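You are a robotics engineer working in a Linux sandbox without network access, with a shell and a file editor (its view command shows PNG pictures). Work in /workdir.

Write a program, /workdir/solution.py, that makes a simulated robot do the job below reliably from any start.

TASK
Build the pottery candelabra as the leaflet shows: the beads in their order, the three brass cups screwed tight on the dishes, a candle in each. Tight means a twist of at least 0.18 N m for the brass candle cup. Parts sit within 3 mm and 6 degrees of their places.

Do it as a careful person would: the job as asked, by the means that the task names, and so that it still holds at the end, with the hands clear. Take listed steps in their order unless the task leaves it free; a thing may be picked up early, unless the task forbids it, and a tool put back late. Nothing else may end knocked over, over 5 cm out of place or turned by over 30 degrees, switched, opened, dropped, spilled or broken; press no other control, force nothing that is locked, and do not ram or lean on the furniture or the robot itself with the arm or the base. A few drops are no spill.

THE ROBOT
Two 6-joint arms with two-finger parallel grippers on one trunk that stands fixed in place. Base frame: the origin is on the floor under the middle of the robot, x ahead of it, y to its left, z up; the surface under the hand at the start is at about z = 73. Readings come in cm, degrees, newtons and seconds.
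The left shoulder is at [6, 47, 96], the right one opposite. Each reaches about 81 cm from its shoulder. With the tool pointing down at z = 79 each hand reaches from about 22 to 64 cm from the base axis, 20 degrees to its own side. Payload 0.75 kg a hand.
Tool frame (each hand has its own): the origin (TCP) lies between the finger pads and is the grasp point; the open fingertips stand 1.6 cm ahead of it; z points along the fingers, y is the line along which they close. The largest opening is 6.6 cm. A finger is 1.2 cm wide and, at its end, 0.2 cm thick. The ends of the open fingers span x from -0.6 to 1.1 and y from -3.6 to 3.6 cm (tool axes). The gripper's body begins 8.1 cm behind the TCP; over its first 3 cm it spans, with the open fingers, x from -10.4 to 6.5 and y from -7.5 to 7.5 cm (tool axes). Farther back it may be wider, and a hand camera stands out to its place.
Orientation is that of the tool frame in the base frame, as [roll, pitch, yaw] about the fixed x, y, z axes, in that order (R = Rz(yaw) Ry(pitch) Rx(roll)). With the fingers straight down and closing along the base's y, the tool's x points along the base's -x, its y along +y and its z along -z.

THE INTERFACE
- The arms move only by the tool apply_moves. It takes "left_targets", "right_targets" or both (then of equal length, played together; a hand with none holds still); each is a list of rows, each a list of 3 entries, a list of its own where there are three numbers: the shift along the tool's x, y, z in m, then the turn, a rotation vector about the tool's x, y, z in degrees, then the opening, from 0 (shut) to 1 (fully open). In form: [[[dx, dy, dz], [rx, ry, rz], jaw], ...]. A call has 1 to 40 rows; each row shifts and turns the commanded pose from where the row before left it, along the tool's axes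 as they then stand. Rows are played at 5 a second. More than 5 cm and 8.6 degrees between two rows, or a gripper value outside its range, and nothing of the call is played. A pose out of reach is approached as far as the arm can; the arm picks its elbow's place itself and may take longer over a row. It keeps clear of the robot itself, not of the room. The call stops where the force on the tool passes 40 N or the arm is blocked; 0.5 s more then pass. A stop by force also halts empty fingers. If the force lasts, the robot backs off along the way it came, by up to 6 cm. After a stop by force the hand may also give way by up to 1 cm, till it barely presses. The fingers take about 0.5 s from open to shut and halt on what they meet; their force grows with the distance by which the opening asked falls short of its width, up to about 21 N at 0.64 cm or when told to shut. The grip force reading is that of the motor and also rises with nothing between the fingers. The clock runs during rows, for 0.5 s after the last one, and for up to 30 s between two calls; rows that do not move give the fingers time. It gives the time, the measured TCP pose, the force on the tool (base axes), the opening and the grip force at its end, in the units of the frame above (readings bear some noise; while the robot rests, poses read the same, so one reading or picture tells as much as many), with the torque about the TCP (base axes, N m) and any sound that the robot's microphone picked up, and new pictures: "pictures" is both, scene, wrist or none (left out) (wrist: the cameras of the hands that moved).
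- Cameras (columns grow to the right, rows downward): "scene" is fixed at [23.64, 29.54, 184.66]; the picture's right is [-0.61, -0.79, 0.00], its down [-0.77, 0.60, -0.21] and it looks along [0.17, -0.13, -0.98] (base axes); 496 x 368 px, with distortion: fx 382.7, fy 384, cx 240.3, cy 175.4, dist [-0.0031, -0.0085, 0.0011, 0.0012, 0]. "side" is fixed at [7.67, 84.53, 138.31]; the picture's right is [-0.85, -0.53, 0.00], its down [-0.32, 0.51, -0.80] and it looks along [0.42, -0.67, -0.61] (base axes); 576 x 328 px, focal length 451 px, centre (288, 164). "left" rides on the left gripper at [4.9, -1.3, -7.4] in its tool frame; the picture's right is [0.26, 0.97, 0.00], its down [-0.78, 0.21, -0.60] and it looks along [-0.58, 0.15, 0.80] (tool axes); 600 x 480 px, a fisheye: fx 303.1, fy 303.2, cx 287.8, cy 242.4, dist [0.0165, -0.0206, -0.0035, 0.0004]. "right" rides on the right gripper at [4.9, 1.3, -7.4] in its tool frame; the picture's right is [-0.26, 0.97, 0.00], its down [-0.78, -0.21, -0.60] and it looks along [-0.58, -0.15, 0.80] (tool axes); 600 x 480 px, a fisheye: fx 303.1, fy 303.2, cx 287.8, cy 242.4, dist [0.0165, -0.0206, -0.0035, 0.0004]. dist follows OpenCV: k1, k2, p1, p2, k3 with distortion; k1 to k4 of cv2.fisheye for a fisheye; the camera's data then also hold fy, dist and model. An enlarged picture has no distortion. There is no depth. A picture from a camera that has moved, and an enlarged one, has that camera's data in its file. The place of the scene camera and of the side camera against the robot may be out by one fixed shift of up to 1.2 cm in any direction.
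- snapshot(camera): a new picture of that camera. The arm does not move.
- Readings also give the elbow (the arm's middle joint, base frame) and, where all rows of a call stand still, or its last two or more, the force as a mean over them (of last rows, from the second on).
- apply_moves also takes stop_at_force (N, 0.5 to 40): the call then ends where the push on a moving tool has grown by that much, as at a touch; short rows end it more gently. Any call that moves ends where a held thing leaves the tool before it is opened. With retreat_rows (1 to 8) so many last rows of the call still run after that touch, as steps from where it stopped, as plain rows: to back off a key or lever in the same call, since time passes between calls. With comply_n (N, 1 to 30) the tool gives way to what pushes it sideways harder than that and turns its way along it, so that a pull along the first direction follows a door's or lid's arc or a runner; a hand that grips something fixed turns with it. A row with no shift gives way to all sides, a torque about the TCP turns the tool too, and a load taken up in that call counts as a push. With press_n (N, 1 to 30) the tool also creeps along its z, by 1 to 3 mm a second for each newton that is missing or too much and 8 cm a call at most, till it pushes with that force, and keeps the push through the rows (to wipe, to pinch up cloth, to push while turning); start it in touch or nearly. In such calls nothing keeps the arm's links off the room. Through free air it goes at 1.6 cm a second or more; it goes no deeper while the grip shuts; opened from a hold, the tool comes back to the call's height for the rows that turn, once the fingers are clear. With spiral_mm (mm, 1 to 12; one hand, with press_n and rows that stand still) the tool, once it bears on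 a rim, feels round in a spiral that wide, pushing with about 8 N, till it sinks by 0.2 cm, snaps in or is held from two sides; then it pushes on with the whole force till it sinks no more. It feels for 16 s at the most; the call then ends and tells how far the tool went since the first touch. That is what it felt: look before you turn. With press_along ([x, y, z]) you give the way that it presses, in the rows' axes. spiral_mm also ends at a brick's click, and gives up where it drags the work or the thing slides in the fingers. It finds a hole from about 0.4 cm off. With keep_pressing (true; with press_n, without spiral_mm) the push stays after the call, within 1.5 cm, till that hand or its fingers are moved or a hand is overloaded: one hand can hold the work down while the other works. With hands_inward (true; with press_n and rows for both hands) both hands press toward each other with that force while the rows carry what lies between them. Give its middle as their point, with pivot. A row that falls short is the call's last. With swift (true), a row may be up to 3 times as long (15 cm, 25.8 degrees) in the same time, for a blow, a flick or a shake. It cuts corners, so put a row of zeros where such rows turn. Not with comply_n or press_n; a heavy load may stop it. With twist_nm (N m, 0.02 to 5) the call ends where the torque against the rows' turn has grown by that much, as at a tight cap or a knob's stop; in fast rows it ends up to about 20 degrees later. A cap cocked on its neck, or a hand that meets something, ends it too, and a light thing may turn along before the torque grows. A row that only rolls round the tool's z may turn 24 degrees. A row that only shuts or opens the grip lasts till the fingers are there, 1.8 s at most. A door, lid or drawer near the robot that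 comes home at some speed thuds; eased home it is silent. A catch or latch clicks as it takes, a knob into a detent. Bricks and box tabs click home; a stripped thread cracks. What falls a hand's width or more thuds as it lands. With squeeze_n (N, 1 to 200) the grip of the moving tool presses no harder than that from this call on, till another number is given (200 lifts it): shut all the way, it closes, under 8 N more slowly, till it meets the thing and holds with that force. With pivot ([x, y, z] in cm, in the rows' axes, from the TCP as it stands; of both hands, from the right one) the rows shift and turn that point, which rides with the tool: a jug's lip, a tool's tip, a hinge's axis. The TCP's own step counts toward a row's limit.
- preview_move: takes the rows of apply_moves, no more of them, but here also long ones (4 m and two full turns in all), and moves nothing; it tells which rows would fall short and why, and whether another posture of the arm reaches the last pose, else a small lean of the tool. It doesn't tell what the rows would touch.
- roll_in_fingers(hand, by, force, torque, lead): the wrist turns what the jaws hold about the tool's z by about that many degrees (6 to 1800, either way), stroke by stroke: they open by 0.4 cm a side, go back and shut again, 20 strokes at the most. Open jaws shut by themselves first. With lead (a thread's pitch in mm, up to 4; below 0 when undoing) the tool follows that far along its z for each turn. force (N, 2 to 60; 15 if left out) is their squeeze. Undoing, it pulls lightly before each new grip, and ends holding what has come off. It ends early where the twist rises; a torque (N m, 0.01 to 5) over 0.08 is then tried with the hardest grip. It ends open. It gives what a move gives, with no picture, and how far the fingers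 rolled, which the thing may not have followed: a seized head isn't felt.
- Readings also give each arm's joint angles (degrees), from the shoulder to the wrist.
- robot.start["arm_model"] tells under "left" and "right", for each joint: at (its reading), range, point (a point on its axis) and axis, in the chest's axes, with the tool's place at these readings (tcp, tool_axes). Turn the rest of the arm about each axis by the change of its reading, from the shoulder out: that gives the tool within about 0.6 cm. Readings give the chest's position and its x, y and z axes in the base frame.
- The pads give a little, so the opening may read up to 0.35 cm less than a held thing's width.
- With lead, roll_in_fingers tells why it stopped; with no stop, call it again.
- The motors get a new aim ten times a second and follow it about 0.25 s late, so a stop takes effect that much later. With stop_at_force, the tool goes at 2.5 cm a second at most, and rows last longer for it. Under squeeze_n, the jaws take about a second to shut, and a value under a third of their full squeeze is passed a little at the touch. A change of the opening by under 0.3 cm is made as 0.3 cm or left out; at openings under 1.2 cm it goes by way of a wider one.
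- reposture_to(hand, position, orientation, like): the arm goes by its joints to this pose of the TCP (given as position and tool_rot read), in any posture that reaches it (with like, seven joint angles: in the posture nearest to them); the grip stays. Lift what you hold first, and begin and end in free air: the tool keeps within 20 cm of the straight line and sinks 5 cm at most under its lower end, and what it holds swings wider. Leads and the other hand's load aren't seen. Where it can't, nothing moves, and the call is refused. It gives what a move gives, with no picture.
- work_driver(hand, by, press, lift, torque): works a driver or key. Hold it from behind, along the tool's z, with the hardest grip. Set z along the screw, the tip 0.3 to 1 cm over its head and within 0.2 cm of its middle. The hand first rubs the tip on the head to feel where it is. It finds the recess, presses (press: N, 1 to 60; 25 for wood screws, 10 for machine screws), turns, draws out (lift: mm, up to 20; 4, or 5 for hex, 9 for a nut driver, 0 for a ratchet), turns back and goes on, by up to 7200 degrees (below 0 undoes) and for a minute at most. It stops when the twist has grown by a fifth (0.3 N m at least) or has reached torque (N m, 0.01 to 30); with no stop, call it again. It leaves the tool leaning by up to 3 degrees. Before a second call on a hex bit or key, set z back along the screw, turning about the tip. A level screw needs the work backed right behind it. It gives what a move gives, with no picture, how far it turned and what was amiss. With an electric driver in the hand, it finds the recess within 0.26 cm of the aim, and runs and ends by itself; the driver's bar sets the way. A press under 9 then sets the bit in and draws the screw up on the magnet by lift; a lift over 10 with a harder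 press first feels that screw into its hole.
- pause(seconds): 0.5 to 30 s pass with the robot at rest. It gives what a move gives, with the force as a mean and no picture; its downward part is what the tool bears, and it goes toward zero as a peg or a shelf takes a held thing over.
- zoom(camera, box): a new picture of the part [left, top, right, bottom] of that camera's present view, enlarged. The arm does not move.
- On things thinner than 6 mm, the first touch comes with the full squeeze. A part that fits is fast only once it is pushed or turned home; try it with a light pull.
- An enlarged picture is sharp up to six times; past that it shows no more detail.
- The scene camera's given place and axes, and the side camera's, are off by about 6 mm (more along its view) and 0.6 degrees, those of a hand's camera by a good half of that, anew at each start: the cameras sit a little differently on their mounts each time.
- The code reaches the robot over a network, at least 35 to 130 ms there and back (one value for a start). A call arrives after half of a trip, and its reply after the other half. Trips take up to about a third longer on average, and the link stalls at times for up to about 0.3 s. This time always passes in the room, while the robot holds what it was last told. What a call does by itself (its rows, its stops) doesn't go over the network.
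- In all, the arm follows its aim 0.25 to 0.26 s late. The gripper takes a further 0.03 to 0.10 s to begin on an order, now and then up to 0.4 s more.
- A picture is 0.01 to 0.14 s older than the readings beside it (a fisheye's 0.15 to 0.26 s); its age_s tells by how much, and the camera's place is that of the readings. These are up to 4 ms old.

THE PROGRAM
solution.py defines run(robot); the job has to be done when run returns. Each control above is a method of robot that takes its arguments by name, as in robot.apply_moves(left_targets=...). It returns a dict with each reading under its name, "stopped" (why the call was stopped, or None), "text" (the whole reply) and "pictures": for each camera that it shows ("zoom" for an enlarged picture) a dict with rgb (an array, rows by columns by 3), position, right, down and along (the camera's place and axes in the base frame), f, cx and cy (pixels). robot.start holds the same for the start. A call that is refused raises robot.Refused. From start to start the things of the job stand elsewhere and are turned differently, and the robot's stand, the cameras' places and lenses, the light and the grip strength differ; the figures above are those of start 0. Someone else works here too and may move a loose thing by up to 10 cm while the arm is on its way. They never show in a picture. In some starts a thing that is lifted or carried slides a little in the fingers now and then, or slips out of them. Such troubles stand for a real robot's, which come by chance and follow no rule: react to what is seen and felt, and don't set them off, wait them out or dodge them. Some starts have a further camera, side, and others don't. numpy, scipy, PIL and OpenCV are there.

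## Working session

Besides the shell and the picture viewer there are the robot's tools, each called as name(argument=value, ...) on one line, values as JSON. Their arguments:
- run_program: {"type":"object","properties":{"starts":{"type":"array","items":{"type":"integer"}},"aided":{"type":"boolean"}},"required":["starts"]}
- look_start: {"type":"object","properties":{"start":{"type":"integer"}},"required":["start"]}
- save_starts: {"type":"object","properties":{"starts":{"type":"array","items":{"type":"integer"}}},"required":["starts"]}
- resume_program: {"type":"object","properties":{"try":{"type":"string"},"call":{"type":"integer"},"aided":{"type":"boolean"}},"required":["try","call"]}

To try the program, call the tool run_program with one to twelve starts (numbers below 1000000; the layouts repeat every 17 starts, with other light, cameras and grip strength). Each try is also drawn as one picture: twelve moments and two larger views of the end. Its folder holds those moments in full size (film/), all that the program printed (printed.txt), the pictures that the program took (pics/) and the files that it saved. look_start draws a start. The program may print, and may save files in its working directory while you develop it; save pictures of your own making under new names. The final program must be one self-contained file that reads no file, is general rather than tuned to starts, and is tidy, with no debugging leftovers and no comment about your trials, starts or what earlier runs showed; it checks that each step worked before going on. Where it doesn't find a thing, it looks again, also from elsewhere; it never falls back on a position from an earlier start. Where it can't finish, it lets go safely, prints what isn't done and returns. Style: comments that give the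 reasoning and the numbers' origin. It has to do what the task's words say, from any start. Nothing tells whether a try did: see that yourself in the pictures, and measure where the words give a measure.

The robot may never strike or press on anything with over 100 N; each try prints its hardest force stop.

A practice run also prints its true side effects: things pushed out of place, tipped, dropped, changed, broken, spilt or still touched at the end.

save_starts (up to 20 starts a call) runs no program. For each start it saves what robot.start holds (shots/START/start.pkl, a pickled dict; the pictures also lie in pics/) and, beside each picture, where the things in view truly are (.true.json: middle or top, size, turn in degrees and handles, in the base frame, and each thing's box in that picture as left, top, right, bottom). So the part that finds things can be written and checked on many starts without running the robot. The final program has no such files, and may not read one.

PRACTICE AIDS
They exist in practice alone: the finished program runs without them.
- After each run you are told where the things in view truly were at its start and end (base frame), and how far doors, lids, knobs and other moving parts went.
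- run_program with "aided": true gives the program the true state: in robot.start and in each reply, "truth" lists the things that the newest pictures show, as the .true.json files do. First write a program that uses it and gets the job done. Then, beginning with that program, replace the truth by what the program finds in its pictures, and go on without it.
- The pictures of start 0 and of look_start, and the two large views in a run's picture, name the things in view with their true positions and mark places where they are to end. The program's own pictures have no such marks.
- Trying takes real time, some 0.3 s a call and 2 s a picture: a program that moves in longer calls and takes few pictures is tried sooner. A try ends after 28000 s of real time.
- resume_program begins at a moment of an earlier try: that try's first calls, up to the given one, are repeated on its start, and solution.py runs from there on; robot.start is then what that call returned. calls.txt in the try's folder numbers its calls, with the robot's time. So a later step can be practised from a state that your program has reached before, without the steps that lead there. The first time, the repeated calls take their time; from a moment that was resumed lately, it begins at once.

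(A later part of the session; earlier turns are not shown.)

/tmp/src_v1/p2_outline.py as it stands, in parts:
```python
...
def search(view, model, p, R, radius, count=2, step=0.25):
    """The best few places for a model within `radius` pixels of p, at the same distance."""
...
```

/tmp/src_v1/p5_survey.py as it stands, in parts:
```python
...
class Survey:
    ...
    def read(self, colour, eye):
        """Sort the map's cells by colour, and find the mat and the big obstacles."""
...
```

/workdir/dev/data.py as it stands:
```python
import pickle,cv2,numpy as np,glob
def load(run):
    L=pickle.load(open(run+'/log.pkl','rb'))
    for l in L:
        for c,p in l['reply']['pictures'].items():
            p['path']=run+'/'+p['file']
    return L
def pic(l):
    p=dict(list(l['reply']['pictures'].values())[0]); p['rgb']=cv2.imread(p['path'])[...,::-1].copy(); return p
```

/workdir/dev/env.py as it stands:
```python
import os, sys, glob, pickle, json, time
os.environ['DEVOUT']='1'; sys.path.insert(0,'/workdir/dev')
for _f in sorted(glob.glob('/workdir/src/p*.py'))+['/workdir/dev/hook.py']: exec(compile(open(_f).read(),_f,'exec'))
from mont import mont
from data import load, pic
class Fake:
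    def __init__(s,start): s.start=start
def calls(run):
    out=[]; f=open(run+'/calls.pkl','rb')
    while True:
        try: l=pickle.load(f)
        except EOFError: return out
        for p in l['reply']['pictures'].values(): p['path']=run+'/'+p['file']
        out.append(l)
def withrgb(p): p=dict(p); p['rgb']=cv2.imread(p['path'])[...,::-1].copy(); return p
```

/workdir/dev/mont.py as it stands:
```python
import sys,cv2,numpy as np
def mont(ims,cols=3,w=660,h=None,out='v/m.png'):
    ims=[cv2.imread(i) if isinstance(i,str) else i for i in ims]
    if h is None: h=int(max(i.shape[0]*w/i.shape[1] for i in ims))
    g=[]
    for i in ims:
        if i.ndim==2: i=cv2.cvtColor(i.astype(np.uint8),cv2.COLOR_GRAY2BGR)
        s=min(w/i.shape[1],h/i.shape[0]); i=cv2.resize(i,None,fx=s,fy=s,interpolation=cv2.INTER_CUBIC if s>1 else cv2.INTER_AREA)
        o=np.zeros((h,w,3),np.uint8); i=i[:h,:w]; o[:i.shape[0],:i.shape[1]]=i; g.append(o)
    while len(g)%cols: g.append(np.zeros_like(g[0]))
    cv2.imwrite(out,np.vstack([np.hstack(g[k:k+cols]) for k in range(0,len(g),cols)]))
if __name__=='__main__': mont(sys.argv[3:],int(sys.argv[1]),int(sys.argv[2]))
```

View /workdir/runs/022_start8/film.png

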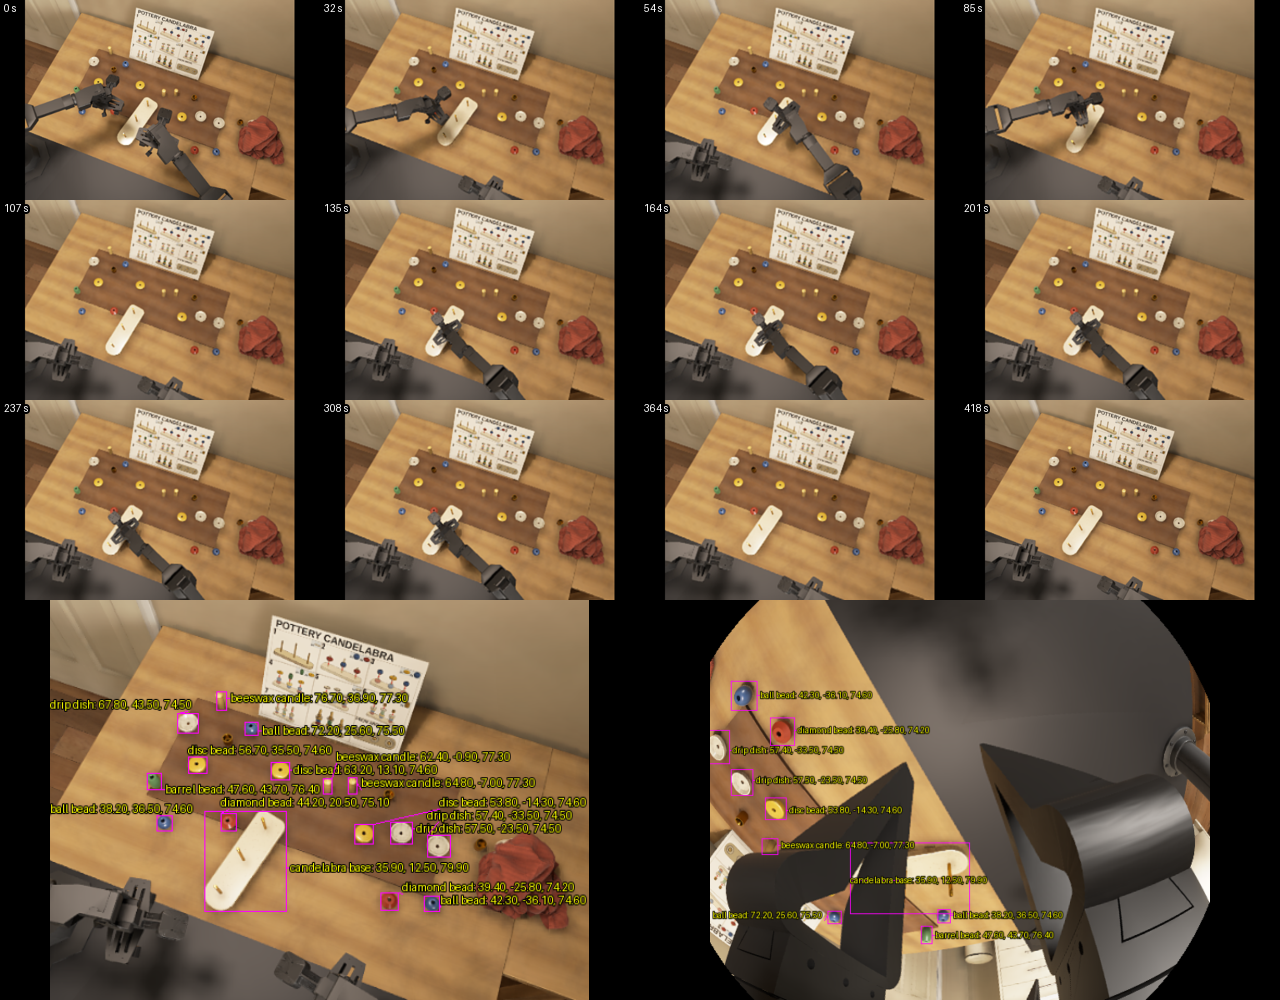

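```bash
cd /workdir && grep -v "  follow" runs/022_start3/debug.txt | awk -F'[][ ]' '($2>=44 && $2<=76) || ($2>=255 && $2<=345)' | cut -c1-200 | head -150
```

```text
[46 90s] sight right score 0.87 len 108 doubt 0.25 [-0.02 -0.03  0.   -0.22  0.12  0.19]
[49 94s] gap 0.76 33.0
[64 104s] base in map 0.84 0
[64 104s] survey [36.24 12.49 75.58] ['dish 51 -25 0.89', 'dish 61 -45 0.86', 'barrel 45 34 0.85', 'diamond 28 -18 0.81', 'ball 66 12 0.81', 'ball 42 47 0.80', 'diamond 36 21 0.80', 'dish 69 38 0.79',
[65 114s] sight left score 0.86 len 126 doubt 1.51 [ 0.02  0.05 -0.02  0.04 -0.11  3.25]
[65 114s] offset [-0.25 -1.3   0.  ] base [36.   11.18 75.38] [ 0.12 -3.38 -1.37]
[65 114s] ===== put a diamond on rod 1
[65 114s] grasp left diamond [ 27.93 -17.23  74.21] cost 2.7 lean 40 [ 73.54  60.44  59.93 -21.88  21.72  30.01]
[66 118s] locate diamond 0.83 len 45 [ 28.14 -17.29  74.15] [ 0.2  -0.06 -0.07] axis [ 0.01 -0.01  1.  ] [0.83 0.78 0.78 0.5  0.47 0.44]
[66 118s] grasp left diamond [ 28.14 -17.29  74.15] cost 2.8 lean 40 [ 73.35  61.01  58.53 -20.24  23.09  28.33]
[67 121s] near 0.84 [-0.02  0.06 -0.04]
[68 122s] settle 0.05
[69 123s] settle 0.02
[70 124s] at grasp [ 0.03 -0.01  1.87]
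[71 125s] gap 0.0 22.5
[72 127s] TROUBLE the fingers did not get hold of the diamond
[255 427s] settle 0.10
[256 428s] at grasp [-0.03 -0.02 -0.03]
[257 429s] gap 3.17 33.3
[258 431s] in hand barrel 0.81 [ 0.27 -0.01  0.9 ] [ 0.   -0.01  0.03] turn [-0.13  0.24  0.04] gap 3.17
[258 431s] mount cost 0.6 lean 15 [ 51.95  22.99 105.61  -5.02  34.79   4.64]
[259 434s] in hand barrel 0.80 [ 0.27 -0.02  0.9 ] [-0.01 -0.02 -0.  ] turn [ 0.4  -0.11 -0.11] gap 3.17
[259 434s] sight left score 0.80 len 109 doubt 0.22 [-0.07  0.1   0.03  0.18  0.11 -0.01]
[260 436s] in hand barrel 0.83 [ 0.27 -0.02  0.91] [ 0.   -0.02  0.  ] turn [-0.02  0.06  0.01] gap 3.17
[260 436s] sight left score 0.79 len 105 doubt 0.19 [-0.06  0.05  0.    0.09  0.11  0.02]
[261 437s]     thread [0.04 0.01 0.83] 0 [0.7, -0.4, 0.1]
[262 438s]     thread [-0.01  0.03  0.58] 0 [0.2, 0.5, 0.5]
[263 439s]     thread [-0.08  0.03  0.42] 0 [0.2, 0.1, 0.6]
[264 440s]     thread [0.01 0.08 0.13] 0 [-0.6, -0.5, 0.3]
[265 440s]     thread [ 0.06 -0.05 -0.1 ] 0 [0.4, -1.1, 0.5]
[266 441s]     thread [ 0.07 -0.07 -0.33] 0 [-0.3, -0.3, 1.6]
[267 442s]     thread [ 0.05 -0.05 -0.59] 0 [-1.2, 0.0, 0.3]
[267 442s] entered True
[268 444s] down [ 0.03  0.03 -6.23] -6.35 [-1.2, -0.4, 1.0]
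[271 449s] sight left score 0.78 len 96 doubt 0.35 [-0.03  0.06  0.06  0.01 -0.01 -0.06]
[271 449s] top barrel 0.78 len 33 [0.   0.06 0.12] tilt 0.6
[271 449s] checkpoint
[271 449s] ===== put a dish on rod 1
[271 449s] grasp left dish [68.55 37.93 74.43] cost 0.3 lean 20 [ 8.26 58.64 54.72  0.   46.64 -0.  ]
[272 454s] locate dish 0.74 len 54 [68.17 37.97 74.13] [-0.38  0.04 -0.3 ] axis [ 0.01 -0.    1.  ] [0.74 0.66 0.58 0.49 0.46 0.45]
[272 454s] grasp left dish [68.17 37.97 74.13] cost 1.2 lean 20 [ 8.33 58.48 55.52 -0.2  46.61  0.14]
[273 457s] near 0.78 [ 0.   -0.    0.02]
[274 458s] settle 0.11
[275 459s] settle 0.13
[276 460s] at grasp [ 0.06 -0.01 -0.  ]
[277 461s] gap 5.62 33.3
[278 463s] in hand dish 0.69 [ 0.46 -0.01  1.29] [ 0.02 -0.01 -0.04] turn [-0.18  0.09  0.07] gap 5.62
[278 463s] mount cost 0.7 lean 21 [ 61.27  12.15 123.85   1.75  22.26 -12.27]
[279 469s] in hand dish 0.79 [ 0.46 -0.01  1.29] [ 0.   -0.01 -0.  ] turn [ 0.19  0.07 -0.07] gap 5.62
[279 469s] sight left score 0.73 len 149 doubt 0.21 [ 0.01 -0.03  0.07 -0.04 -0.1  -0.19]
[280 470s] in hand dish 0.78 [ 0.46 -0.01  1.29] [-0.   -0.01  0.01] turn [-0.   -0.03 -0.  ] gap 5.62
[280 470s] sight left score 0.74 len 129 doubt 0.20 [ 0.03 -0.05  0.06 -0.03 -0.11 -0.14]
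[281 472s]     thread [0.01 0.04 0.87] 0 [-1.2, -0.6, 1.0]
[282 472s]     thread [-0.04  0.04  0.65] 0 [-0.5, -0.5, 1.2]
[283 473s]     thread [-0.02  0.14  0.42] 0 [1.0, -0.7, 1.3]
[284 474s]     thread [ 0.11 -0.05  0.12] 0 [0.8, -1.0, 0.7]
[285 475s]     thread [ 0.06 -0.08 -0.14] 0 [0.6, -0.5, 0.9]
[286 476s]     thread [ 0.03 -0.08 -0.41] 0 [0.2, 0.3, 1.8]
[287 476s]     thread [ 0.   -0.06 -0.66] 0 [-0.3, 0.2, 0.7]
[287 476s] entered True
[288 477s] down [ 0.06 -0.02 -1.14] -1.35 [-0.7, 0.2, 0.4]
[291 482s] sight left score 0.76 len 161 doubt 0.35 [ 0.05  0.01  0.09 -0.26  0.02 -0.01]
[291 482s] top dish 0.60 len 54 [-0.02 -0.    0.06] tilt 0.8
[291 482s] checkpoint
[291 482s] ===== put a dish on rod 3
[291 482s] grasp right dish [ 50.   -25.37  74.55] cost 2.9 lean 40 [  10.45   45.21   91.22   52.42   53.98 -121.8 ]
[294 491s] locate dish 0.80 len 49 [ 51.15 -24.18  74.52] [ 1.15  1.19 -0.03] axis [ 0. -0.  1.] [0.8  0.65 0.61 0.59 0.58 0.53]
[294 491s] grasp right dish [ 51.15 -24.18  74.52] cost 2.0 lean 40 [  11.53   47.35   86.65   51.41   55.34 -119.3 ]
[295 494s] near 0.82 [-0.01 -0.03  0.01]
[296 495s] settle 0.07
[297 495s] settle 0.02
[298 496s] at grasp [-0.01 -0.04 -0.03]
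[299 498s] gap 5.65 32.9
[300 500s] in hand dish 0.81 [ 0.47 -0.01  1.18] [ 0.02 -0.01 -0.08] turn [-0.02  0.11  0.02] gap 5.65
[300 500s] mount cost 0.6 lean 40 [ 54.32  54.3   52.94  10.68  31.89 -19.62]
[301 504s] in hand dish 0.70 [ 0.5  -0.01  1.17] [ 0.03 -0.01 -0.02] turn [-0.04  0.06  0.03] gap 5.65
[301 504s] sight right score 0.74 len 73 doubt 0.22 [ 0.01 -0.1   0.05 -0.34  0.05 -0.04]
[302 506s] in hand dish 0.70 [ 0.49 -0.01  1.17] [-0.   -0.01  0.  ] turn [ 0.01 -0.03 -0.01] gap 5.65
[302 506s] sight right score 0.76 len 84 doubt 0.19 [-0.02 -0.06  0.02 -0.24  0.04 -0.03]
[303 507s]     thread [-0.11 -0.11  0.76] 0 [-3.8, -4.8, 0.8]
[304 508s]     thread [-0.07 -0.09  0.56] 0 [0.2, -0.6, 0.3]
[305 509s]     thread [-0.12  0.24 -0.09] 0 [-3.0, -3.2, 0.1]
[306 510s]     thread [ 0.12 -0.01  0.09] 1 [-0.4, -0.3, 1.2]
[307 511s]     thread [ 0.06  0.04 -0.32] 1 [-2.5, -2.3, 1.2]
[308 512s]     thread [ 0.12 -0.06 -0.33] 2 [-0.8, -0.6, 0.6]
[309 512s]     thread [ 0.08 -0.15 -0.46] 2 [-2.1, -1.8, 1.0]
[310 513s]     thread [ 0.1  -0.12 -0.54] 2 [-1.1, -0.1, 1.5]
[310 513s] entered True
[311 514s] down [ 0.09  0.22 -1.03] -1.35 [-1.7, -1.8, 0.5]
[314 518s] sight right score 0.80 len 63 doubt 0.35 [-0.03 -0.08  0.02  0.    0.17  0.99]
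[314 518s] top dish 0.56 len 50 [-0.03  0.07  0.03] tilt 0.2
[314 518s] checkpoint
[314 518s] ===== put a dish on rod 2
[314 518s] grasp right dish [ 60.52 -43.66  73.56] cost 0.7 lean 30 [  1.2   41.59  96.26  25.92  14.1  -35.93]
[315 525s] locate dish 0.75 len 51 [ 60.82 -43.58  73.48] [ 0.3   0.08 -0.08] axis [ 0. -0.  1.] [0.75 0.59 0.51 0.49 0.46 0.45]
[315 525s] grasp right dish [ 60.82 -43.58  73.48] cost 0.9 lean 30 [  1.18  42.14  95.14  25.47  14.96 -35.36]
[316 528s] near 0.79 [-0.    0.02  0.06]
[317 528s] settle 0.07
[318 529s] settle 0.08
[319 530s] at grasp [-0.01  0.04 -0.03]
[320 532s] gap 5.62 32.7
[321 534s] in hand dish 0.81 [0.49 0.   1.22] [ 0.07  0.   -0.07] turn [-0.04  0.34  0.02] gap 5.62
[321 534s] mount cost 0.0 lean 30 [64.24 46.15 59.9  -3.89 42.92  2.23]
[322 540s] in hand dish 0.76 [ 0.49 -0.    1.22] [ 0. -0. -0.] turn [ 0.14  0.04 -0.08] gap 5.62
[322 540s] sight right score 0.69 len 192 doubt 0.21 [-0.   -0.1  -0.05 -0.27  0.02  0.16]
[323 541s] in hand dish 0.77 [ 0.48 -0.    1.23] [-0.01 -0.    0.01] turn [-0.02 -0.04  0.01] gap 5.62
[323 541s] sight right score 0.69 len 178 doubt 0.19 [ 0.03 -0.06  0.   -0.13 -0.04  0.03]
[324 542s]     thread [-0.06  0.01  0.85] 0 [0.3, 0.1, 0.2]
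[325 543s]     thread [0.01 0.14 0.66] 0 [0.1, 0.2, 0.4]
[326 544s]     thread [0.07 0.02 0.44] 0 [1.0, -0.1, 1.0]
[327 545s]     thread [ 0.01 -0.03  0.16] 0 [-0.8, -0.1, 0.6]
[328 546s]     thread [ 0.02  0.01 -0.06] 0 [0.5, 0.5, 1.2]
[329 546s]     thread [-0.02  0.01 -0.29] 0 [-0.3, 0.2, 0.9]
[330 547s]     thread [-0.07 -0.04 -0.49] 0 [-0.1, -0.5, 1.1]
[331 548s]     thread [-0.12 -0.03 -0.75] 0 [-1.3, -0.4, 0.0]
[331 548s] entered True
[332 549s] down [ 0.02 -0.09 -1.12] -1.35 [0.1, 1.1, -0.2]
[335 554s] sight right score 0.68 len 163 doubt 0.35 [-0.05 -0.08  0.   -0.21 -0.01  0.06]
[335 554s] top dish 0.72 len 52 [ 0.   -0.07 -0.12] tilt 0.7
[335 554s] checkpoint
[335 554s] ===== put a cup on rod 1
[335 554s] grasp left cup [58.74 28.97 75.02] cost 6.7 lean 0 [18.88 55.84 57.26 -0.   66.89 -0.  ]
[338 564s] locate cup 0.79 len 38 [57.69 27.79 75.26] [-1.04 -1.18  0.24] axis [-0.1   0.04  0.99] [0.79 0.76 0.48 0.47 0.46 0.45]
[338 564s] grasp left cup [57.69 27.79 75.26] cost 5.7 lean 0 [20.34 49.57 69.7   0.2  54.45 -0.16]
[339 567s] near 0.72 [-0.15  0.04 -0.03]
[340 567s] settle 0.07
[341 568s] settle 0.06
[342 569s] at grasp [-0.08  0.04  0.04]
[343 570s] gap 2.7 32.8
[344 572s] in hand cup 0.74 [0.03 0.01 1.35] [0.06 0.01 0.2 ] turn [-0.26  0.71  0.02] gap 2.7
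[344 572s] mount cost 1001.4 lean 5 [ 62.92  16.11 110.66  -3.1   46.53   3.05]
[344 572s] set down left cup [54.   33.   75.38] [ 0. -0.  1.] cost 0.4
[345 574s] in hand cup 0.74 [ 0.04 -0.    1.34] [ 0.01 -0.   -0.  ] turn [ 0.52  0.25 -0.05] gap 2.7
```

View /workdir/runs/022_start3/film.png

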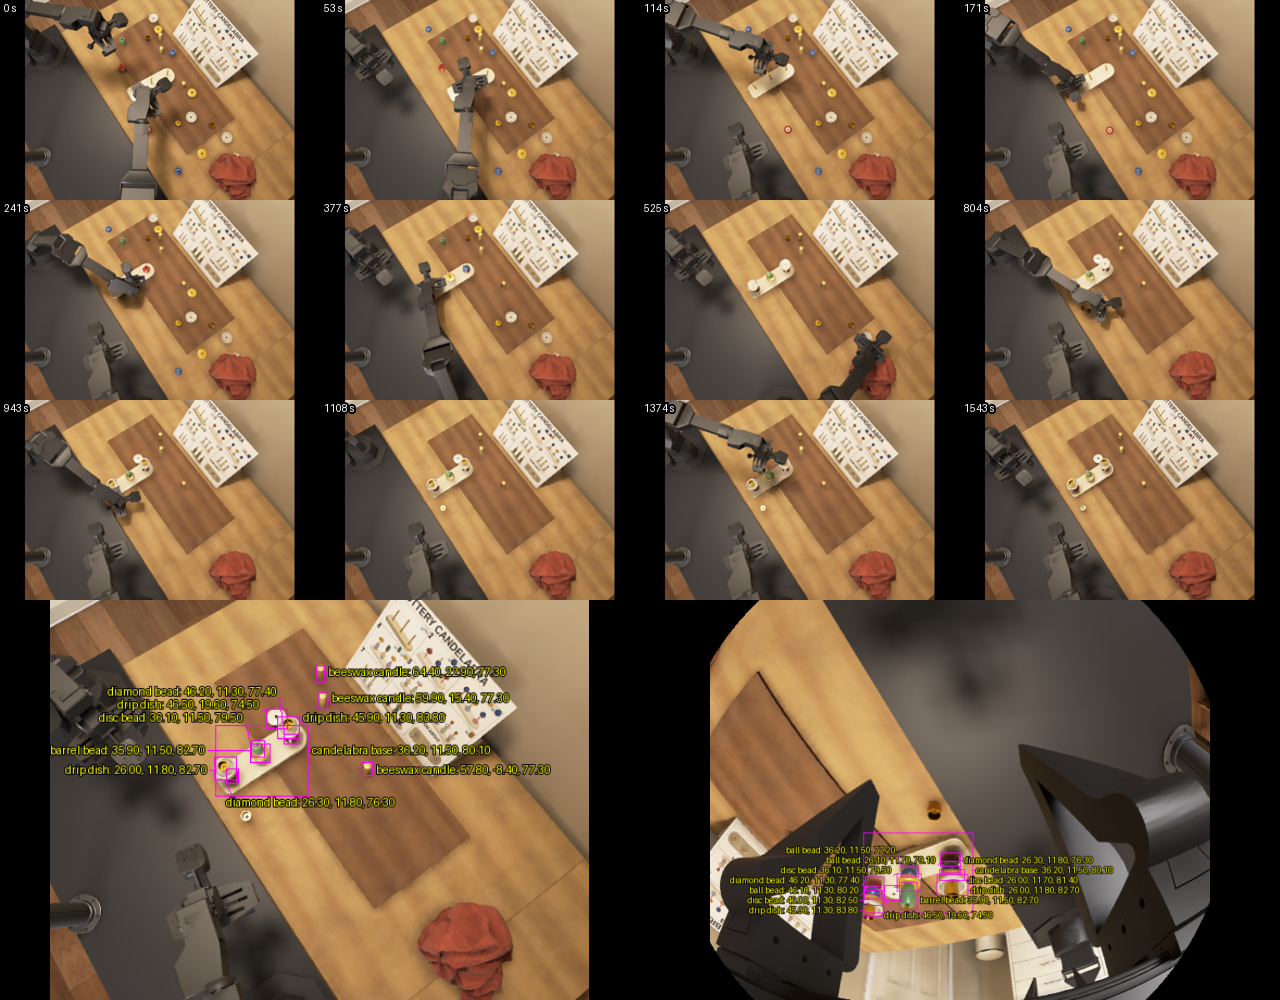

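```bash
cd /workdir && awk -F'[][ ]' '($2>=66 && $2<=72)' runs/022_start3/debug.txt | cut -c1-200;  grep -v "  follow" runs/022_start3/debug.txt | grep -v "    thread" | awk -F'[][ ]' '($2>=345 && $2<=470)' | cut -c1-220 | head -120; ls runs/022_start3/ov_0[34]* | wc -l
```

```text
[66 118s]   follow left 10 miss [-0.01  0.08  0.03  0.42 -0.06 -0.11] xyz [ 0.06 -0.01  0.12] F [-1.4, 4.1, 1.2] 
[66 118s] locate diamond 0.83 len 45 [ 28.14 -17.29  74.15] [ 0.2  -0.06 -0.07] axis [ 0.01 -0.01  1.  ] [0.83 0.78 0.78 0.5  0.47 0.44]
[66 118s] grasp left diamond [ 28.14 -17.29  74.15] cost 2.8 lean 40 [ 73.35  61.01  58.53 -20.24  23.09  28.33]
[67 121s]   follow left 5 miss [ 0.12 -0.17  0.1  -0.63 -0.04  0.74] xyz [ 0.06  0.06 -0.17] F [-0.6, 3.6, 1.9] 
[67 121s] near 0.84 [-0.02  0.06 -0.04]
[68 122s]   follow left 1 miss [ 0.02  0.29 -0.47  0.32  0.36 -0.38] xyz [0.   0.06 0.11] F [-0.8, 4.3, 0.5] 
[68 122s] settle 0.05
[69 123s]   follow left 1 miss [-0.09  1.97 -2.68  0.7   0.73 -0.81] xyz [-0.26  0.49  0.68] F [-1.5, 5.6, 1.4] 
[69 123s] settle 0.02
[70 124s]   follow left 1 miss [-0.27  4.23 -5.77  1.97  1.46 -2.23] xyz [-0.55  1.03  1.46] F [-0.9, 4.5, 0.9] touch
[70 124s] at grasp [ 0.03 -0.01  1.87]
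[71 125s]   follow left 0 miss [ 0.07 -0.15  0.62  0.16 -0.46  0.26] xyz [ 0.2  -0.11  0.15] F [-0.6, 3.1, 2.6] touch
[71 125s] gap 0.0 22.5
[72 127s]   follow left 0 miss [-0.   -0.04  0.05 -0.02 -0.09 -0.59] xyz [ 0.    0.01 -0.03] F [-1.3, 1.8, 0.9] touch
[72 127s] TROUBLE the fingers did not get hold of the diamond
[345 574s] in hand cup 0.74 [ 0.04 -0.    1.34] [ 0.01 -0.   -0.  ] turn [ 0.52  0.25 -0.05] gap 2.7
[349 580s] grasp left cup [53.92 32.96 75.1 ] cost 5.6 lean 0 [16.28 44.64 79.75  0.15 55.92 -0.13]
[350 583s] locate cup 0.74 len 37 [53.71 33.03 75.39] [-0.22  0.07  0.29] axis [-0.01 -0.01  1.  ] [0.74 0.68 0.51 0.49 0.48 0.48]
[350 583s] grasp left cup [53.71 33.03 75.39] cost 5.6 lean 0 [16.6  43.61 81.16 -0.8  55.    0.73]
[351 586s] near 0.74 [ 0.04 -0.02 -0.15]
[352 587s] settle 0.11
[354 589s] settle 0.03
[355 589s] at grasp [0.01 0.01 0.06]
[356 591s] gap 2.74 33.2
[357 593s] in hand cup 0.73 [ 0.1  -0.    1.27] [ 0.04 -0.    0.11] turn [-0.26  0.72  0.01] gap 2.7
[357 593s] mount cost 1.6 lean 1 [ 63.35  18.96 105.99  -3.87  53.31   3.85]
[358 597s] in hand cup 0.76 [ 0.11 -0.    1.28] [ 0.01 -0.    0.01] turn [-0.55 -0.02  0.  ] gap 2.7
[358 597s] sight left score 0.75 len 147 doubt 0.24 [-0.    0.08 -0.02  0.06 -0.08 -0.2 ]
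[359 599s] in hand cup 0.76 [ 0.1  -0.    1.29] [-0.01 -0.    0.02] turn [0.01 0.07 0.  ] gap 2.7
[359 599s] sight left score 0.77 len 133 doubt 0.20 [ 0.01  0.05 -0.05  0.03  0.02 -0.04]
[366 605s] entered True
[367 606s] down [ 0.02  0.03 -0.51] -0.85 [-0.1, 1.5, 7.7]
[368 615s] stroke 0.08 turned 277.3 [25.07 11.48 85.47] [-2.7, 1.6, 4.3] 2.7
[371 620s] sight left score 0.81 len 120 doubt 0.35 [-0.03  0.06 -0.02  0.02 -0.08 -0.53]
[371 620s] top cup 0.76 len 30 [ 0.05 -0.07  0.27] tilt 1.1
[375 625s] settle 0.05
[376 626s] gap 2.7 33.5
[378 632s] stroke 0.06 turned 279.7 [25.15 11.42 85.31] [-1.5, 2.1, 2.0] 2.7
[381 638s] sight left score 0.81 len 112 doubt 0.21 [-0.01  0.01 -0.03  0.01  0.03 -0.03]
[381 638s] top cup 0.73 len 34 [ 0.04 -0.07  0.18] tilt 1.1
[384 640s] settle 0.03
[385 642s] gap 2.74 33.2
[387 652s] stroke 0.11 turned 279.2 [25.12 11.44 85.25] [-0.2, 0.8, 6.4] 2.74
[390 658s] sight left score 0.81 len 111 doubt 0.21 [-0.04  0.   -0.04 -0.01  0.05 -0.08]
[390 658s] top cup 0.74 len 34 [ 0.04 -0.08  0.09] tilt 1.3
[395 662s] settle 0.11
[396 663s] gap 2.74 33.3
[398 672s] stopped stopped in row 22 (left hand): the torque grew by the amount asked; the commanded pose is now the measured one
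[398 672s] stroke -0.20 turned 244.2 [25.04 11.4  84.95] [-0.3, 0.6, 2.6] 2.74
[405 678s]   steps [-0.2   0.18  0.18  0.19  0.25  0.26  0.34  0.42] reached 0.310
[407 682s] sight left score 0.77 len 75 doubt 0.22 [-0.02 -0.08 -0.05  0.11  0.02 -0.07]
[407 682s] top cup 0.72 len 37 [ 0.04 -0.01  0.08] tilt 2.5
[407 682s] checkpoint
[407 682s] ===== put a cup on rod 3
[407 682s] grasp right cup [ 42.22 -23.94  75.37] cost 26.0 lean 0 [ 32.47  33.82 100.96   0.    45.22  -0.  ]
[411 691s] locate cup 0.76 len 36 [ 43.07 -23.25  75.55] [0.85 0.7  0.18] axis [-0.03 -0.01  1.  ] [0.76 0.6  0.53 0.52 0.51 0.51]
[411 691s] grasp right cup [ 43.07 -23.25  75.55] cost 25.0 lean 0 [32.76 34.28 99.55 -0.35 44.61  0.36]
[412 694s] near 0.77 [ 0.05 -0.   -0.13]
[413 695s] settle 0.01
[414 696s] settle 0.05
[415 697s] at grasp [-0.23  0.04 -0.11]
[416 698s] gap 2.7 32.8
[417 700s] in hand cup 0.77 [-0.26 -0.01  1.08] [-0.08 -0.01  0.09] turn [0.67 0.14 0.  ] gap 2.7
[417 700s] mount cost 1000.0 lean 1 [56.61 70.44 11.31 -2.05 97.05  0.31]
[417 700s] set down right cup [24.    0.   74.48] [-0. -0.  1.] cost 3.6
[418 704s] in hand cup 0.73 [-0.26 -0.01  1.07] [ 0.   -0.01 -0.  ] turn [-0.13  0.13  0.  ] gap 2.7
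[422 710s] grasp left cup [24.05  0.13 74.73] cost 6.5 lean 0 [68.98 45.2  79.46 -0.11 55.09  0.1 ]
[425 718s] locate cup 0.59 len 36 [24.02 -0.29 73.8 ] [-0.02 -0.42 -0.93] axis [ 0.01 -0.    1.  ] [0.59 0.52 0.5  0.49 0.47 0.46]
[425 718s] grasp left cup [24.02 -0.29 73.8 ] cost 6.0 lean 0 [69.01 47.22 77.5   0.36 55.52 -0.33]
[426 720s] near 0.23 [-0.09  0.03  0.02]
[426 720s] TROUBLE the cup is no longer where it was
[437 724s] base in map 0.50 0
[437 724s] survey [39.03 12.49 75.58] ['cup 57 -35 0.77', 'candle 65 24 0.70', 'candle 60 16 0.68', 'candle 58 -8 0.64', 'cup 30 -7 0.52L']
[437 724s] grasp right cup [ 57.25 -34.63  75.31] cost 26.2 lean 10 [ 10.9   44.6   80.06   9.07  48.3  -48.28]
[438 733s] sight right score 0.69 len 307 doubt 1.52 [-3.09  0.13 -0.11  0.33 -3.09 -1.34]
[438 733s] offset [-0.28 -1.36  0.  ] base [35.69 11.25 75.49] [ 0.34 -3.12 -1.36]
[438 733s] grasp right cup [ 57.25 -34.63  75.31] cost 25.0 lean 0 [13.57 49.14 70.18  0.   60.68 -9.99]
[439 739s] locate cup 0.79 len 36 [ 57.47 -33.87  75.59] [0.22 0.75 0.28] axis [-0.01 -0.01  1.  ] [0.79 0.64 0.49 0.46 0.45 0.44]
[439 739s] grasp right cup [ 57.47 -33.87  75.59] cost 25.6 lean 0 [14.08 49.08 69.69  0.6  60.5   9.49]
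[440 742s] near 0.75 [ 0.01 -0.   -0.14]
[441 743s] settle 0.11
[442 744s] settle 0.08
[443 744s] at grasp [-0.05  0.07 -0.11]
[444 746s] gap 2.7 33.0
[445 748s] in hand cup 0.77 [-0.12 -0.    1.08] [-0.12 -0.    0.09] turn [ 0.61 -0.21  0.01] gap 2.7
[445 748s] mount cost 1000.1 lean 1 [  56.89   70.47   11.31   -3.46   96.52 -119.51]
[445 748s] set down right cup [24.    0.   74.48] [ 0. -0.  1.] cost 5.3
[446 752s] in hand cup 0.77 [-0.12 -0.    1.09] [-0.01 -0.    0.01] turn [-0.27 -0.03 -0.  ] gap 2.7
[450 758s] grasp left cup [24.23  0.01 74.36] cost 15.0 lean 0 [ 68.86  46.02  78.66  -0.05  55.29 -59.9 ]
[453 766s] locate cup 0.59 len 26 [23.75 -0.53 74.27] [-0.48 -0.54 -0.1 ] axis [-0.01 -0.09 -1.  ] [0.59 0.56 0.55 0.51 0.5  0.49]
[453 766s] grasp left cup [23.75 -0.53 74.27] cost 45.5 lean 135 [ 84.65  59.08  63.98 -39.84  77.97 -46.94]
[454 769s] locate cup 0.64 len 38 [24.22  0.25 73.68] [ 0.47  0.78 -0.59] axis [-0.01  0.01  1.  ] [0.64 0.53 0.41 0.4  0.39 0.39]
[454 769s] grasp left cup [24.22  0.25 73.68] cost 15.9 lean 0 [ 68.92  46.09  80.12  -0.52  53.13 -39.48]
[455 773s] locate cup 0.69 len 34 [24.08  0.1  74.36] [-0.14 -0.15  0.68] axis [-0.01  0.03  1.  ] [0.69 0.66 0.55 0.54 0.54 0.52]
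[455 773s] grasp left cup [24.08  0.1  74.36] cost 14.5 lean 0 [ 68.77  44.67  81.44   0.52  51.93 -20.46]
[456 776s] near 0.40 [-0.26 -0.11  0.08]
[456 776s] TROUBLE the cup is no longer where it was
[467 782s] base in map 0.52 0
[467 782s] survey [39.42 13.28 75.58] ['candle 64 24 0.71', 'candle 58 -7 0.63', 'candle 60 17 0.63', 'dish 46 21 0.62', 'cup 23 1 0.53', 'cup 30 -6 0.50L']
[468 790s] sight left score 0.54 len 206 doubt 1.52 [-3.39 -0.81 -0.1   0.18 -3.07  0.01]
[468 790s] offset [-0.22 -0.52  0.  ] base [35.86 11.96 75.49] [ 0.18 -3.11  0.02]
[469 795s] look around ['cup 31 -7 0.82', 'candle 59 -8 0.66', 'dish 45 20 0.48', 'disc 22 -1 0.44']
[469 795s] grasp left cup [30.59 -6.91 73.98] cost 15.5 lean 10 [67.84 59.13 53.39 -7.74 60.28 45.77]
[470 802s] locate cup 0.78 len 36 [30.29 -6.56 74.57] [-0.3   0.35  0.59] axis [-0.02  0.01  1.  ] [0.78 0.72 0.53 0.51 0.5  0.5 ]
[470 802s] grasp left cup [30.29 -6.56 74.57] cost 8.4 lean 0 [65.83 64.11 41.47 -0.74 73.46 40.42]
62
```

```bash
cd /workdir && cat > /tmp/a.py <<'E'
exec(open('dev/env.py').read())
L=calls('runs/022_start3')
for i in (69,70): print(L[i]['reply']['text'][:600])
fs=sorted(glob.glob('runs/022_start3/ov_04[2-6]*'))
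print([os.path.basename(f) for f in fs])
sel=[f for f in fs if any(k in f for k in ('0425','0426','0438','0446','0453','0454','0455','0456','0468'))]
mont([cv2.imread(f) for f in sel],3,520)
E
python /tmp/a.py
```

```text
time_s: 123.1
left_position: [26.59, -17.03, 77.43]
left_tool_rot: [-176.7, 41.7, 120.4]
left_wrist_force: [-1.5, 5.6, 1.4]
left_moment: [-0.05, -0.06, 0.0]
left_finger_gap: 6.19
left_grasp_force: 0.0
left_joint angles: [74.1, 56.4, 0.0, 64.3, -20.0, 19.0, 29.8]
left_elbow: [13.8, 19.78, 107.6]
left hand out of reach, approached as far as the arm can: row 1 (row 1: the arm would meet the robot's body; short by 0.8 cm and 0.0 degrees)
right_position: [10.98, -20.65, 103.2]
right_tool_rot: [178.0, -1.9, -103.1]
right_wrist_force: [-0.1, 0.2, 0.2]
right_moment: [-0.05, -0.02, 0.0]
right_finger_ga
time_s: 123.8
left_position: [26.59, -17.04, 77.43]
left_tool_rot: [-176.7, 41.8, 120.4]
left_wrist_force: [-0.9, 4.5, 0.9]
left_moment: [-0.02, 0.0, 0.0]
left_finger_gap: 6.19
left_grasp_force: 0.0
left_joint angles: [74.1, 56.5, 0.0, 64.2, -20.0, 19.0, 29.8]
left_elbow: [13.8, 19.78, 107.6]
left hand out of reach, approached as far as the arm can: row 1 (row 1: the arm would meet the robot's body; short by 1.8 cm and 1.0 degrees)
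right_position: [10.98, -20.65, 103.2]
right_tool_rot: [178.0, -1.9, -103.1]
right_wrist_force: [-0.8, -0.3, -0.8]
right_moment: [0.03, 0.01, -0.01]
right_finger_ga
['ov_0425_locate.jpg', 'ov_0426_near.jpg', 'ov_0437_survey.jpg', 'ov_0438_base.jpg', 'ov_0439_locate.jpg', 'ov_0440_near.jpg', 'ov_0445_hand.jpg', 'ov_0446_hand.jpg', 'ov_0453_locate.jpg', 'ov_0454_locate.jpg', 'ov_0455_locate.jpg', 'ov_0456_near.jpg', 'ov_0467_survey.jpg', 'ov_0468_base.jpg']
```

View /workdir/v/m.png

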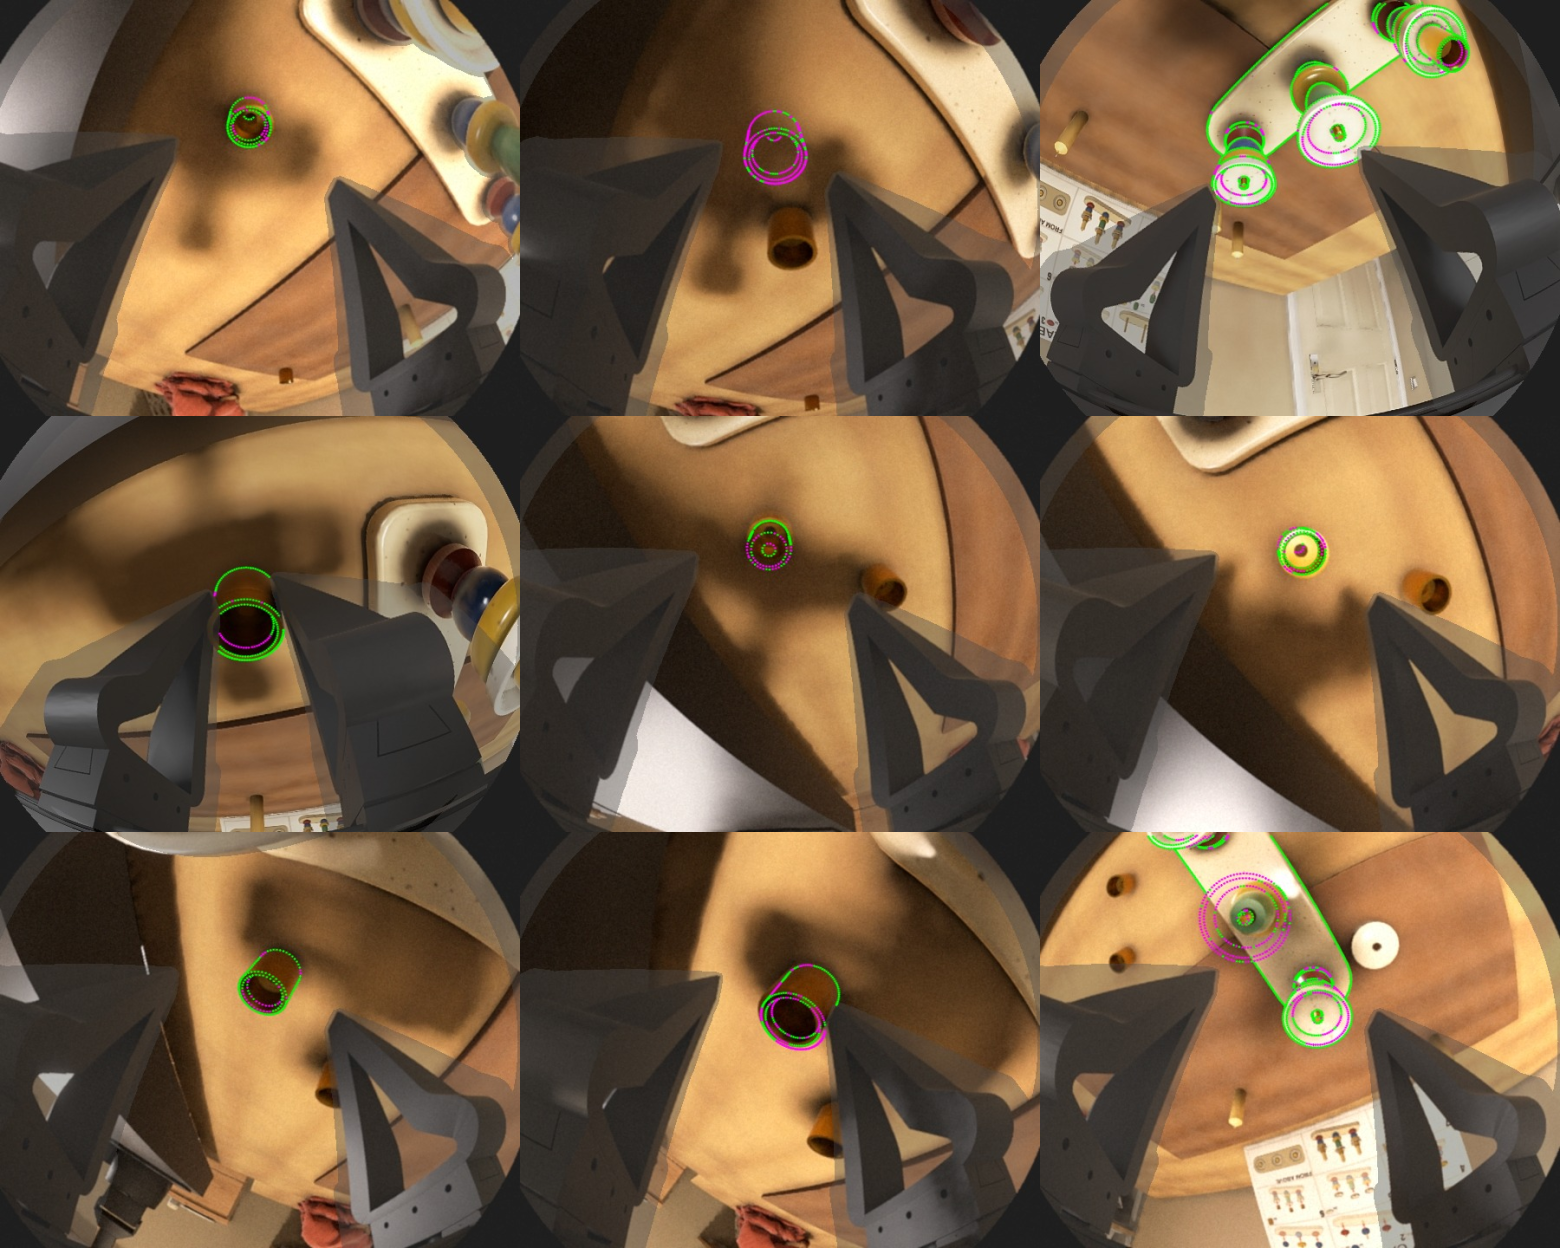

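```bash
cd /workdir && cat > /tmp/a.py <<'E'
exec(open('dev/env.py').read())
import re
for s in (0,1,3,4,5,6,7,26):
  L=calls('runs/022_start%d'%s)
  for i,l in enumerate(L):
    t=l['reply'].get('text','')
    for line in t.split('\n'):
        if re.search('sound|heard|thud|crack|out of reach|click',line): print(s,i,l['call'],line[:230])
L=calls('runs/022_start3')
for i in range(445,459):
    r=L[i]['reply']; print(i,L[i]['call'],[ (k,len(v)) for k,v in L[i]['args'].items() if 'targets' in k],r.get('time_s'),r.get('left_position'),r.get('left_joint angles'),r.get('right_position'))
E
python /tmp/a.py
```

```text
0 101 apply_moves heard: thud
0 221 apply_moves right hand out of reach, approached as far as the arm can: row 3 (row 3: the arm would meet the robot's body; short by 1.1 cm and 0.0 degrees)
0 222 apply_moves right hand out of reach, approached as far as the arm can: row 3 (row 3: the arm would meet the robot's body; short by 0.5 cm and 0.0 degrees)
0 227 apply_moves right hand out of reach, approached as far as the arm can: row 3 (row 3: the arm would meet the robot's body; short by 1.7 cm and 0.0 degrees)
0 232 apply_moves right hand out of reach, approached as far as the arm can: row 4 (row 4: the arm would meet the robot's body; short by 1.2 cm and 0.0 degrees)
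0 283 apply_moves right hand out of reach, approached as far as the arm can: row 15 (row 15: the arm would meet the robot's body; short by 1.2 cm and 0.0 degrees)
0 581 apply_moves left hand out of reach, approached as far as the arm can: row 4 (row 4: the arm would meet the robot's body; short by 0.4 cm and 0.0 degrees)
0 592 apply_moves left hand out of reach, approached as far as the arm can: row 1 (row 1: the arm would meet the robot's body; short by 1.2 cm and 0.0 degrees)
0 608 apply_moves left hand out of reach, approached as far as the arm can: row 3 (row 3: the arm would meet the robot's body; short by 0.7 cm and 1.0 degrees)
0 609 apply_moves left hand out of reach, approached as far as the arm can: row 3 (row 3: the arm would meet the robot's body; short by 0.6 cm and 0.0 degrees)
0 614 apply_moves left hand out of reach, approached as far as the arm can: row 2 (row 2: the arm would meet the robot's body; short by 1.5 cm and 1.0 degrees)
0 619 apply_moves left hand out of reach, approached as far as the arm can: row 3 (row 3: the arm would meet the robot's body; short by 0.3 cm and 0.0 degrees)
0 655 apply_moves left hand out of reach, approached as far as the arm can: row 4 (row 4: the arm would meet the robot's body; short by 0.8 cm and 1.0 degrees)
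3 69 apply_moves left hand out of reach, approached as far as the arm can: row 1 (row 1: the arm would meet the robot's body; short by 0.8 cm and 0.0 degrees)
3 70 apply_moves left hand out of reach, approached as far as the arm can: row 1 (row 1: the arm would meet the robot's body; short by 1.8 cm and 1.0 degrees)
3 426 apply_moves left hand out of reach, approached as far as the arm can: row 5 (row 5: the arm would meet the robot's body; short by 0.4 cm and 0.0 degrees)
3 454 apply_moves left hand out of reach, approached as far as the arm can: row 4 (row 4: the arm would meet the robot's body; short by 0.4 cm and 3.0 degrees)
3 524 apply_moves left hand out of reach, approached as far as the arm can: row 2 (row 2: the arm would meet the robot's body; short by 0.4 cm and 0.0 degrees)
3 530 apply_moves left hand out of reach, approached as far as the arm can: row 2 (row 2: the arm would meet the robot's body; short by 2.3 cm and 0.0 degrees)
3 551 apply_moves left hand out of reach, approached as far as the arm can: row 3 (row 3: the arm would meet the robot's body; short by 1.1 cm and 2.0 degrees)
3 552 apply_moves left hand out of reach, approached as far as the arm can: row 3 (row 3: the arm would meet the robot's body; short by 0.9 cm and 0.0 degrees)
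4 190 apply_moves left hand out of reach, approached as far as the arm can: row 5 (row 5: the arm would meet the robot's body; short by 0.8 cm and 0.0 degrees)
4 203 apply_moves heard: thud
4 518 apply_moves right hand out of reach, approached as far as the arm can: row 17 (row 17: the arm would meet the robot's body; short by 0.3 cm and 5.0 degrees)
4 602 apply_moves right hand out of reach, approached as far as the arm can: row 5 (row 5: the arm would meet the robot's body; short by 0.6 cm and 0.0 degrees)
4 609 apply_moves left hand out of reach, approached as far as the arm can: row 5 (row 5: the arm would meet the robot's body; short by 0.8 cm and 0.0 degrees)
4 611 apply_moves left hand out of reach, approached as far as the arm can: row 1 (row 1: the arm would meet the robot's body; short by 0.3 cm and 1.0 degrees)
5 526 apply_moves right hand out of reach, approached as far as the arm can: row 21 (row 21: the arm would meet the robot's body; short by 1.4 cm and 0.0 degrees)
5 527 apply_moves right hand out of reach, approached as far as the arm can: row 4 (row 4: the arm would meet the robot's body; short by 0.3 cm and 0.0 degrees)
5 529 apply_moves heard: thud
5 534 apply_moves left hand out of reach, approached as far as the arm can: row 6 (row 6: the arm would meet the robot's body; short by 1.6 cm and 3.0 degrees)
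5 540 apply_moves left hand out of reach, approached as far as the arm can: row 1 (row 1: the arm would meet the robot's body; short by 1.2 cm and 1.0 degrees)
5 545 apply_moves left hand out of reach, approached as far as the arm can: row 2 (row 2: the arm would meet the robot's body; short by 1.5 cm and 1.0 degrees)
5 561 apply_moves left hand out of reach, approached as far as the arm can: row 3 (row 3: the arm would meet the robot's body; short by 1.4 cm and 2.0 degrees)
5 567 apply_moves left hand out of reach, approached as far as the arm can: row 1 (row 1: the arm would meet the robot's body; short by 1.2 cm and 2.0 degrees)
5 572 apply_moves left hand out of reach, approached as far as the arm can: row 1 (row 1: the arm would meet the robot's body; short by 1.6 cm and 1.0 degrees)
5 600 apply_moves left hand out of reach, approached as far as the arm can: row 5 (row 5: the arm would meet the robot's body; short by 0.4 cm and 5.0 degrees)
5 608 apply_moves left hand out of reach, approached as far as the arm can: row 2 (row 2: the arm would meet the robot's body; short by 2.4 cm and 0.0 degrees)
5 619 apply_moves left hand out of reach, approached as far as the arm can: row 1 (row 1: the arm would meet the robot's body; short by 2.6 cm and 8.0 degrees)
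5 620 apply_moves left hand out of reach, approached as far as the arm can: row 1 (row 1: the arm would meet the robot's body; short by 1.9 cm and 8.0 degrees)
5 631 apply_moves left hand out of reach, approached as far as the arm can: row 1 (row 1: the arm would meet the robot's body; short by 2.5 cm and 8.0 degrees)
5 632 apply_moves left hand out of reach, approached as far as the arm can: row 1 (row 1: the arm would meet the robot's body; short by 2.0 cm and 8.0 degrees)
5 643 apply_moves left hand out of reach, approached as far as the arm can: row 1 (row 1: the arm would meet the robot's body; short by 2.6 cm and 8.0 degrees)
5 644 apply_moves left hand out of reach, approached as far as the arm can: row 1 (row 1: the arm would meet the robot's body; short by 1.9 cm and 8.0 degrees)
5 655 apply_moves left hand out of reach, approached as far as the arm can: row 1 (row 1: the arm would meet the robot's body; short by 2.5 cm and 8.0 degrees)
5 656 apply_moves left hand out of reach, approached as far as the arm can: row 1 (row 1: the arm would meet the robot's body; short by 1.9 cm and 8.0 degrees)
6 34 apply_moves left hand out of reach, approached as far as the arm can: row 25 (row 25: the arm would meet the robot's body; short by 0.5 cm and 0.0 degrees)
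445 apply_moves [('right_targets', 7)] 747.8 [10.53, 18.75, 103.21] [80.1, -15.3, 0.0, 111.7, 1.2, 80.8, 0.0] [57.08, -35.16, 80.34]
446 apply_moves [('right_targets', 18)] 752.1 [10.53, 18.76, 103.22] [80.1, -15.3, 0.0, 111.7, 1.2, 80.8, 0.0] [24.47, -0.75, 78.61]
447 apply_moves [('right_targets', 6)] 754.0 [10.53, 18.77, 103.22] [80.1, -15.3, 0.0, 111.7, 1.2, 80.8, 0.0] [24.87, -0.84, 75.47]
448 apply_moves [('right_targets', 1)] 754.9 [10.53, 18.77, 103.22] [80.1, -15.3, 0.0, 111.7, 1.2, 80.8, 0.0] [24.85, -0.83, 75.52]
449 apply_moves [('right_targets', 3)] 756.3 [10.53, 18.77, 103.22] [80.1, -15.3, 0.0, 111.7, 1.2, 80.8, 0.0] [24.86, -0.79, 75.53]
450 apply_moves [('right_targets', 8)] 758.5 [10.53, 18.77, 103.23] [80.1, -15.3, 0.0, 111.7, 1.2, 80.8, 0.0] [25.03, -0.91, 83.55]
451 apply_moves [('right_targets', 13)] 762.5 [10.53, 18.75, 103.23] [80.1, -15.4, 0.0, 111.8, 1.2, 80.7, 0.0] [11.3, -20.53, 103.26]
452 reposture_to [] 763.3 [10.53, 18.75, 103.22] [80.1, -15.4, 0.0, 111.8, 1.2, 80.7, 0.0] [11.28, -20.57, 103.26]
453 apply_moves [('left_targets', 12)] 766.3 [23.8, -1.47, 83.69] [69.4, 37.9, 0.0, 76.5, 1.3, 62.2, -60.2] [11.27, -20.56, 103.27]
454 apply_moves [('left_targets', 11)] 768.7 [21.95, -1.81, 81.95] [76.4, 43.9, 0.0, 69.7, -12.3, 70.8, -56.4] [11.26, -20.56, 103.27]
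455 apply_moves [('left_targets', 12)] 772.6 [25.67, 1.18, 80.59] [56.3, 39.0, 0.0, 86.0, 33.0, 56.7, -60.1] [11.25, -20.56, 103.28]
456 apply_moves [('left_targets', 11)] 776.3 [23.87, -0.57, 77.62] [59.0, 42.2, 0.0, 87.1, 36.8, 50.1, -42.6] [11.25, -20.51, 103.28]
457 apply_moves [('left_targets', 15)] 780.0 [17.8, 24.15, 101.79] [41.0, -18.7, 0.0, 122.2, 28.7, 81.9, -33.6] [11.23, -20.5, 103.24]
458 reposture_to [] 781.6 [10.57, 19.03, 103.23] [79.7, -16.0, 0.0, 112.4, 1.4, 80.6, -0.6] [11.22, -20.51, 103.23]
```

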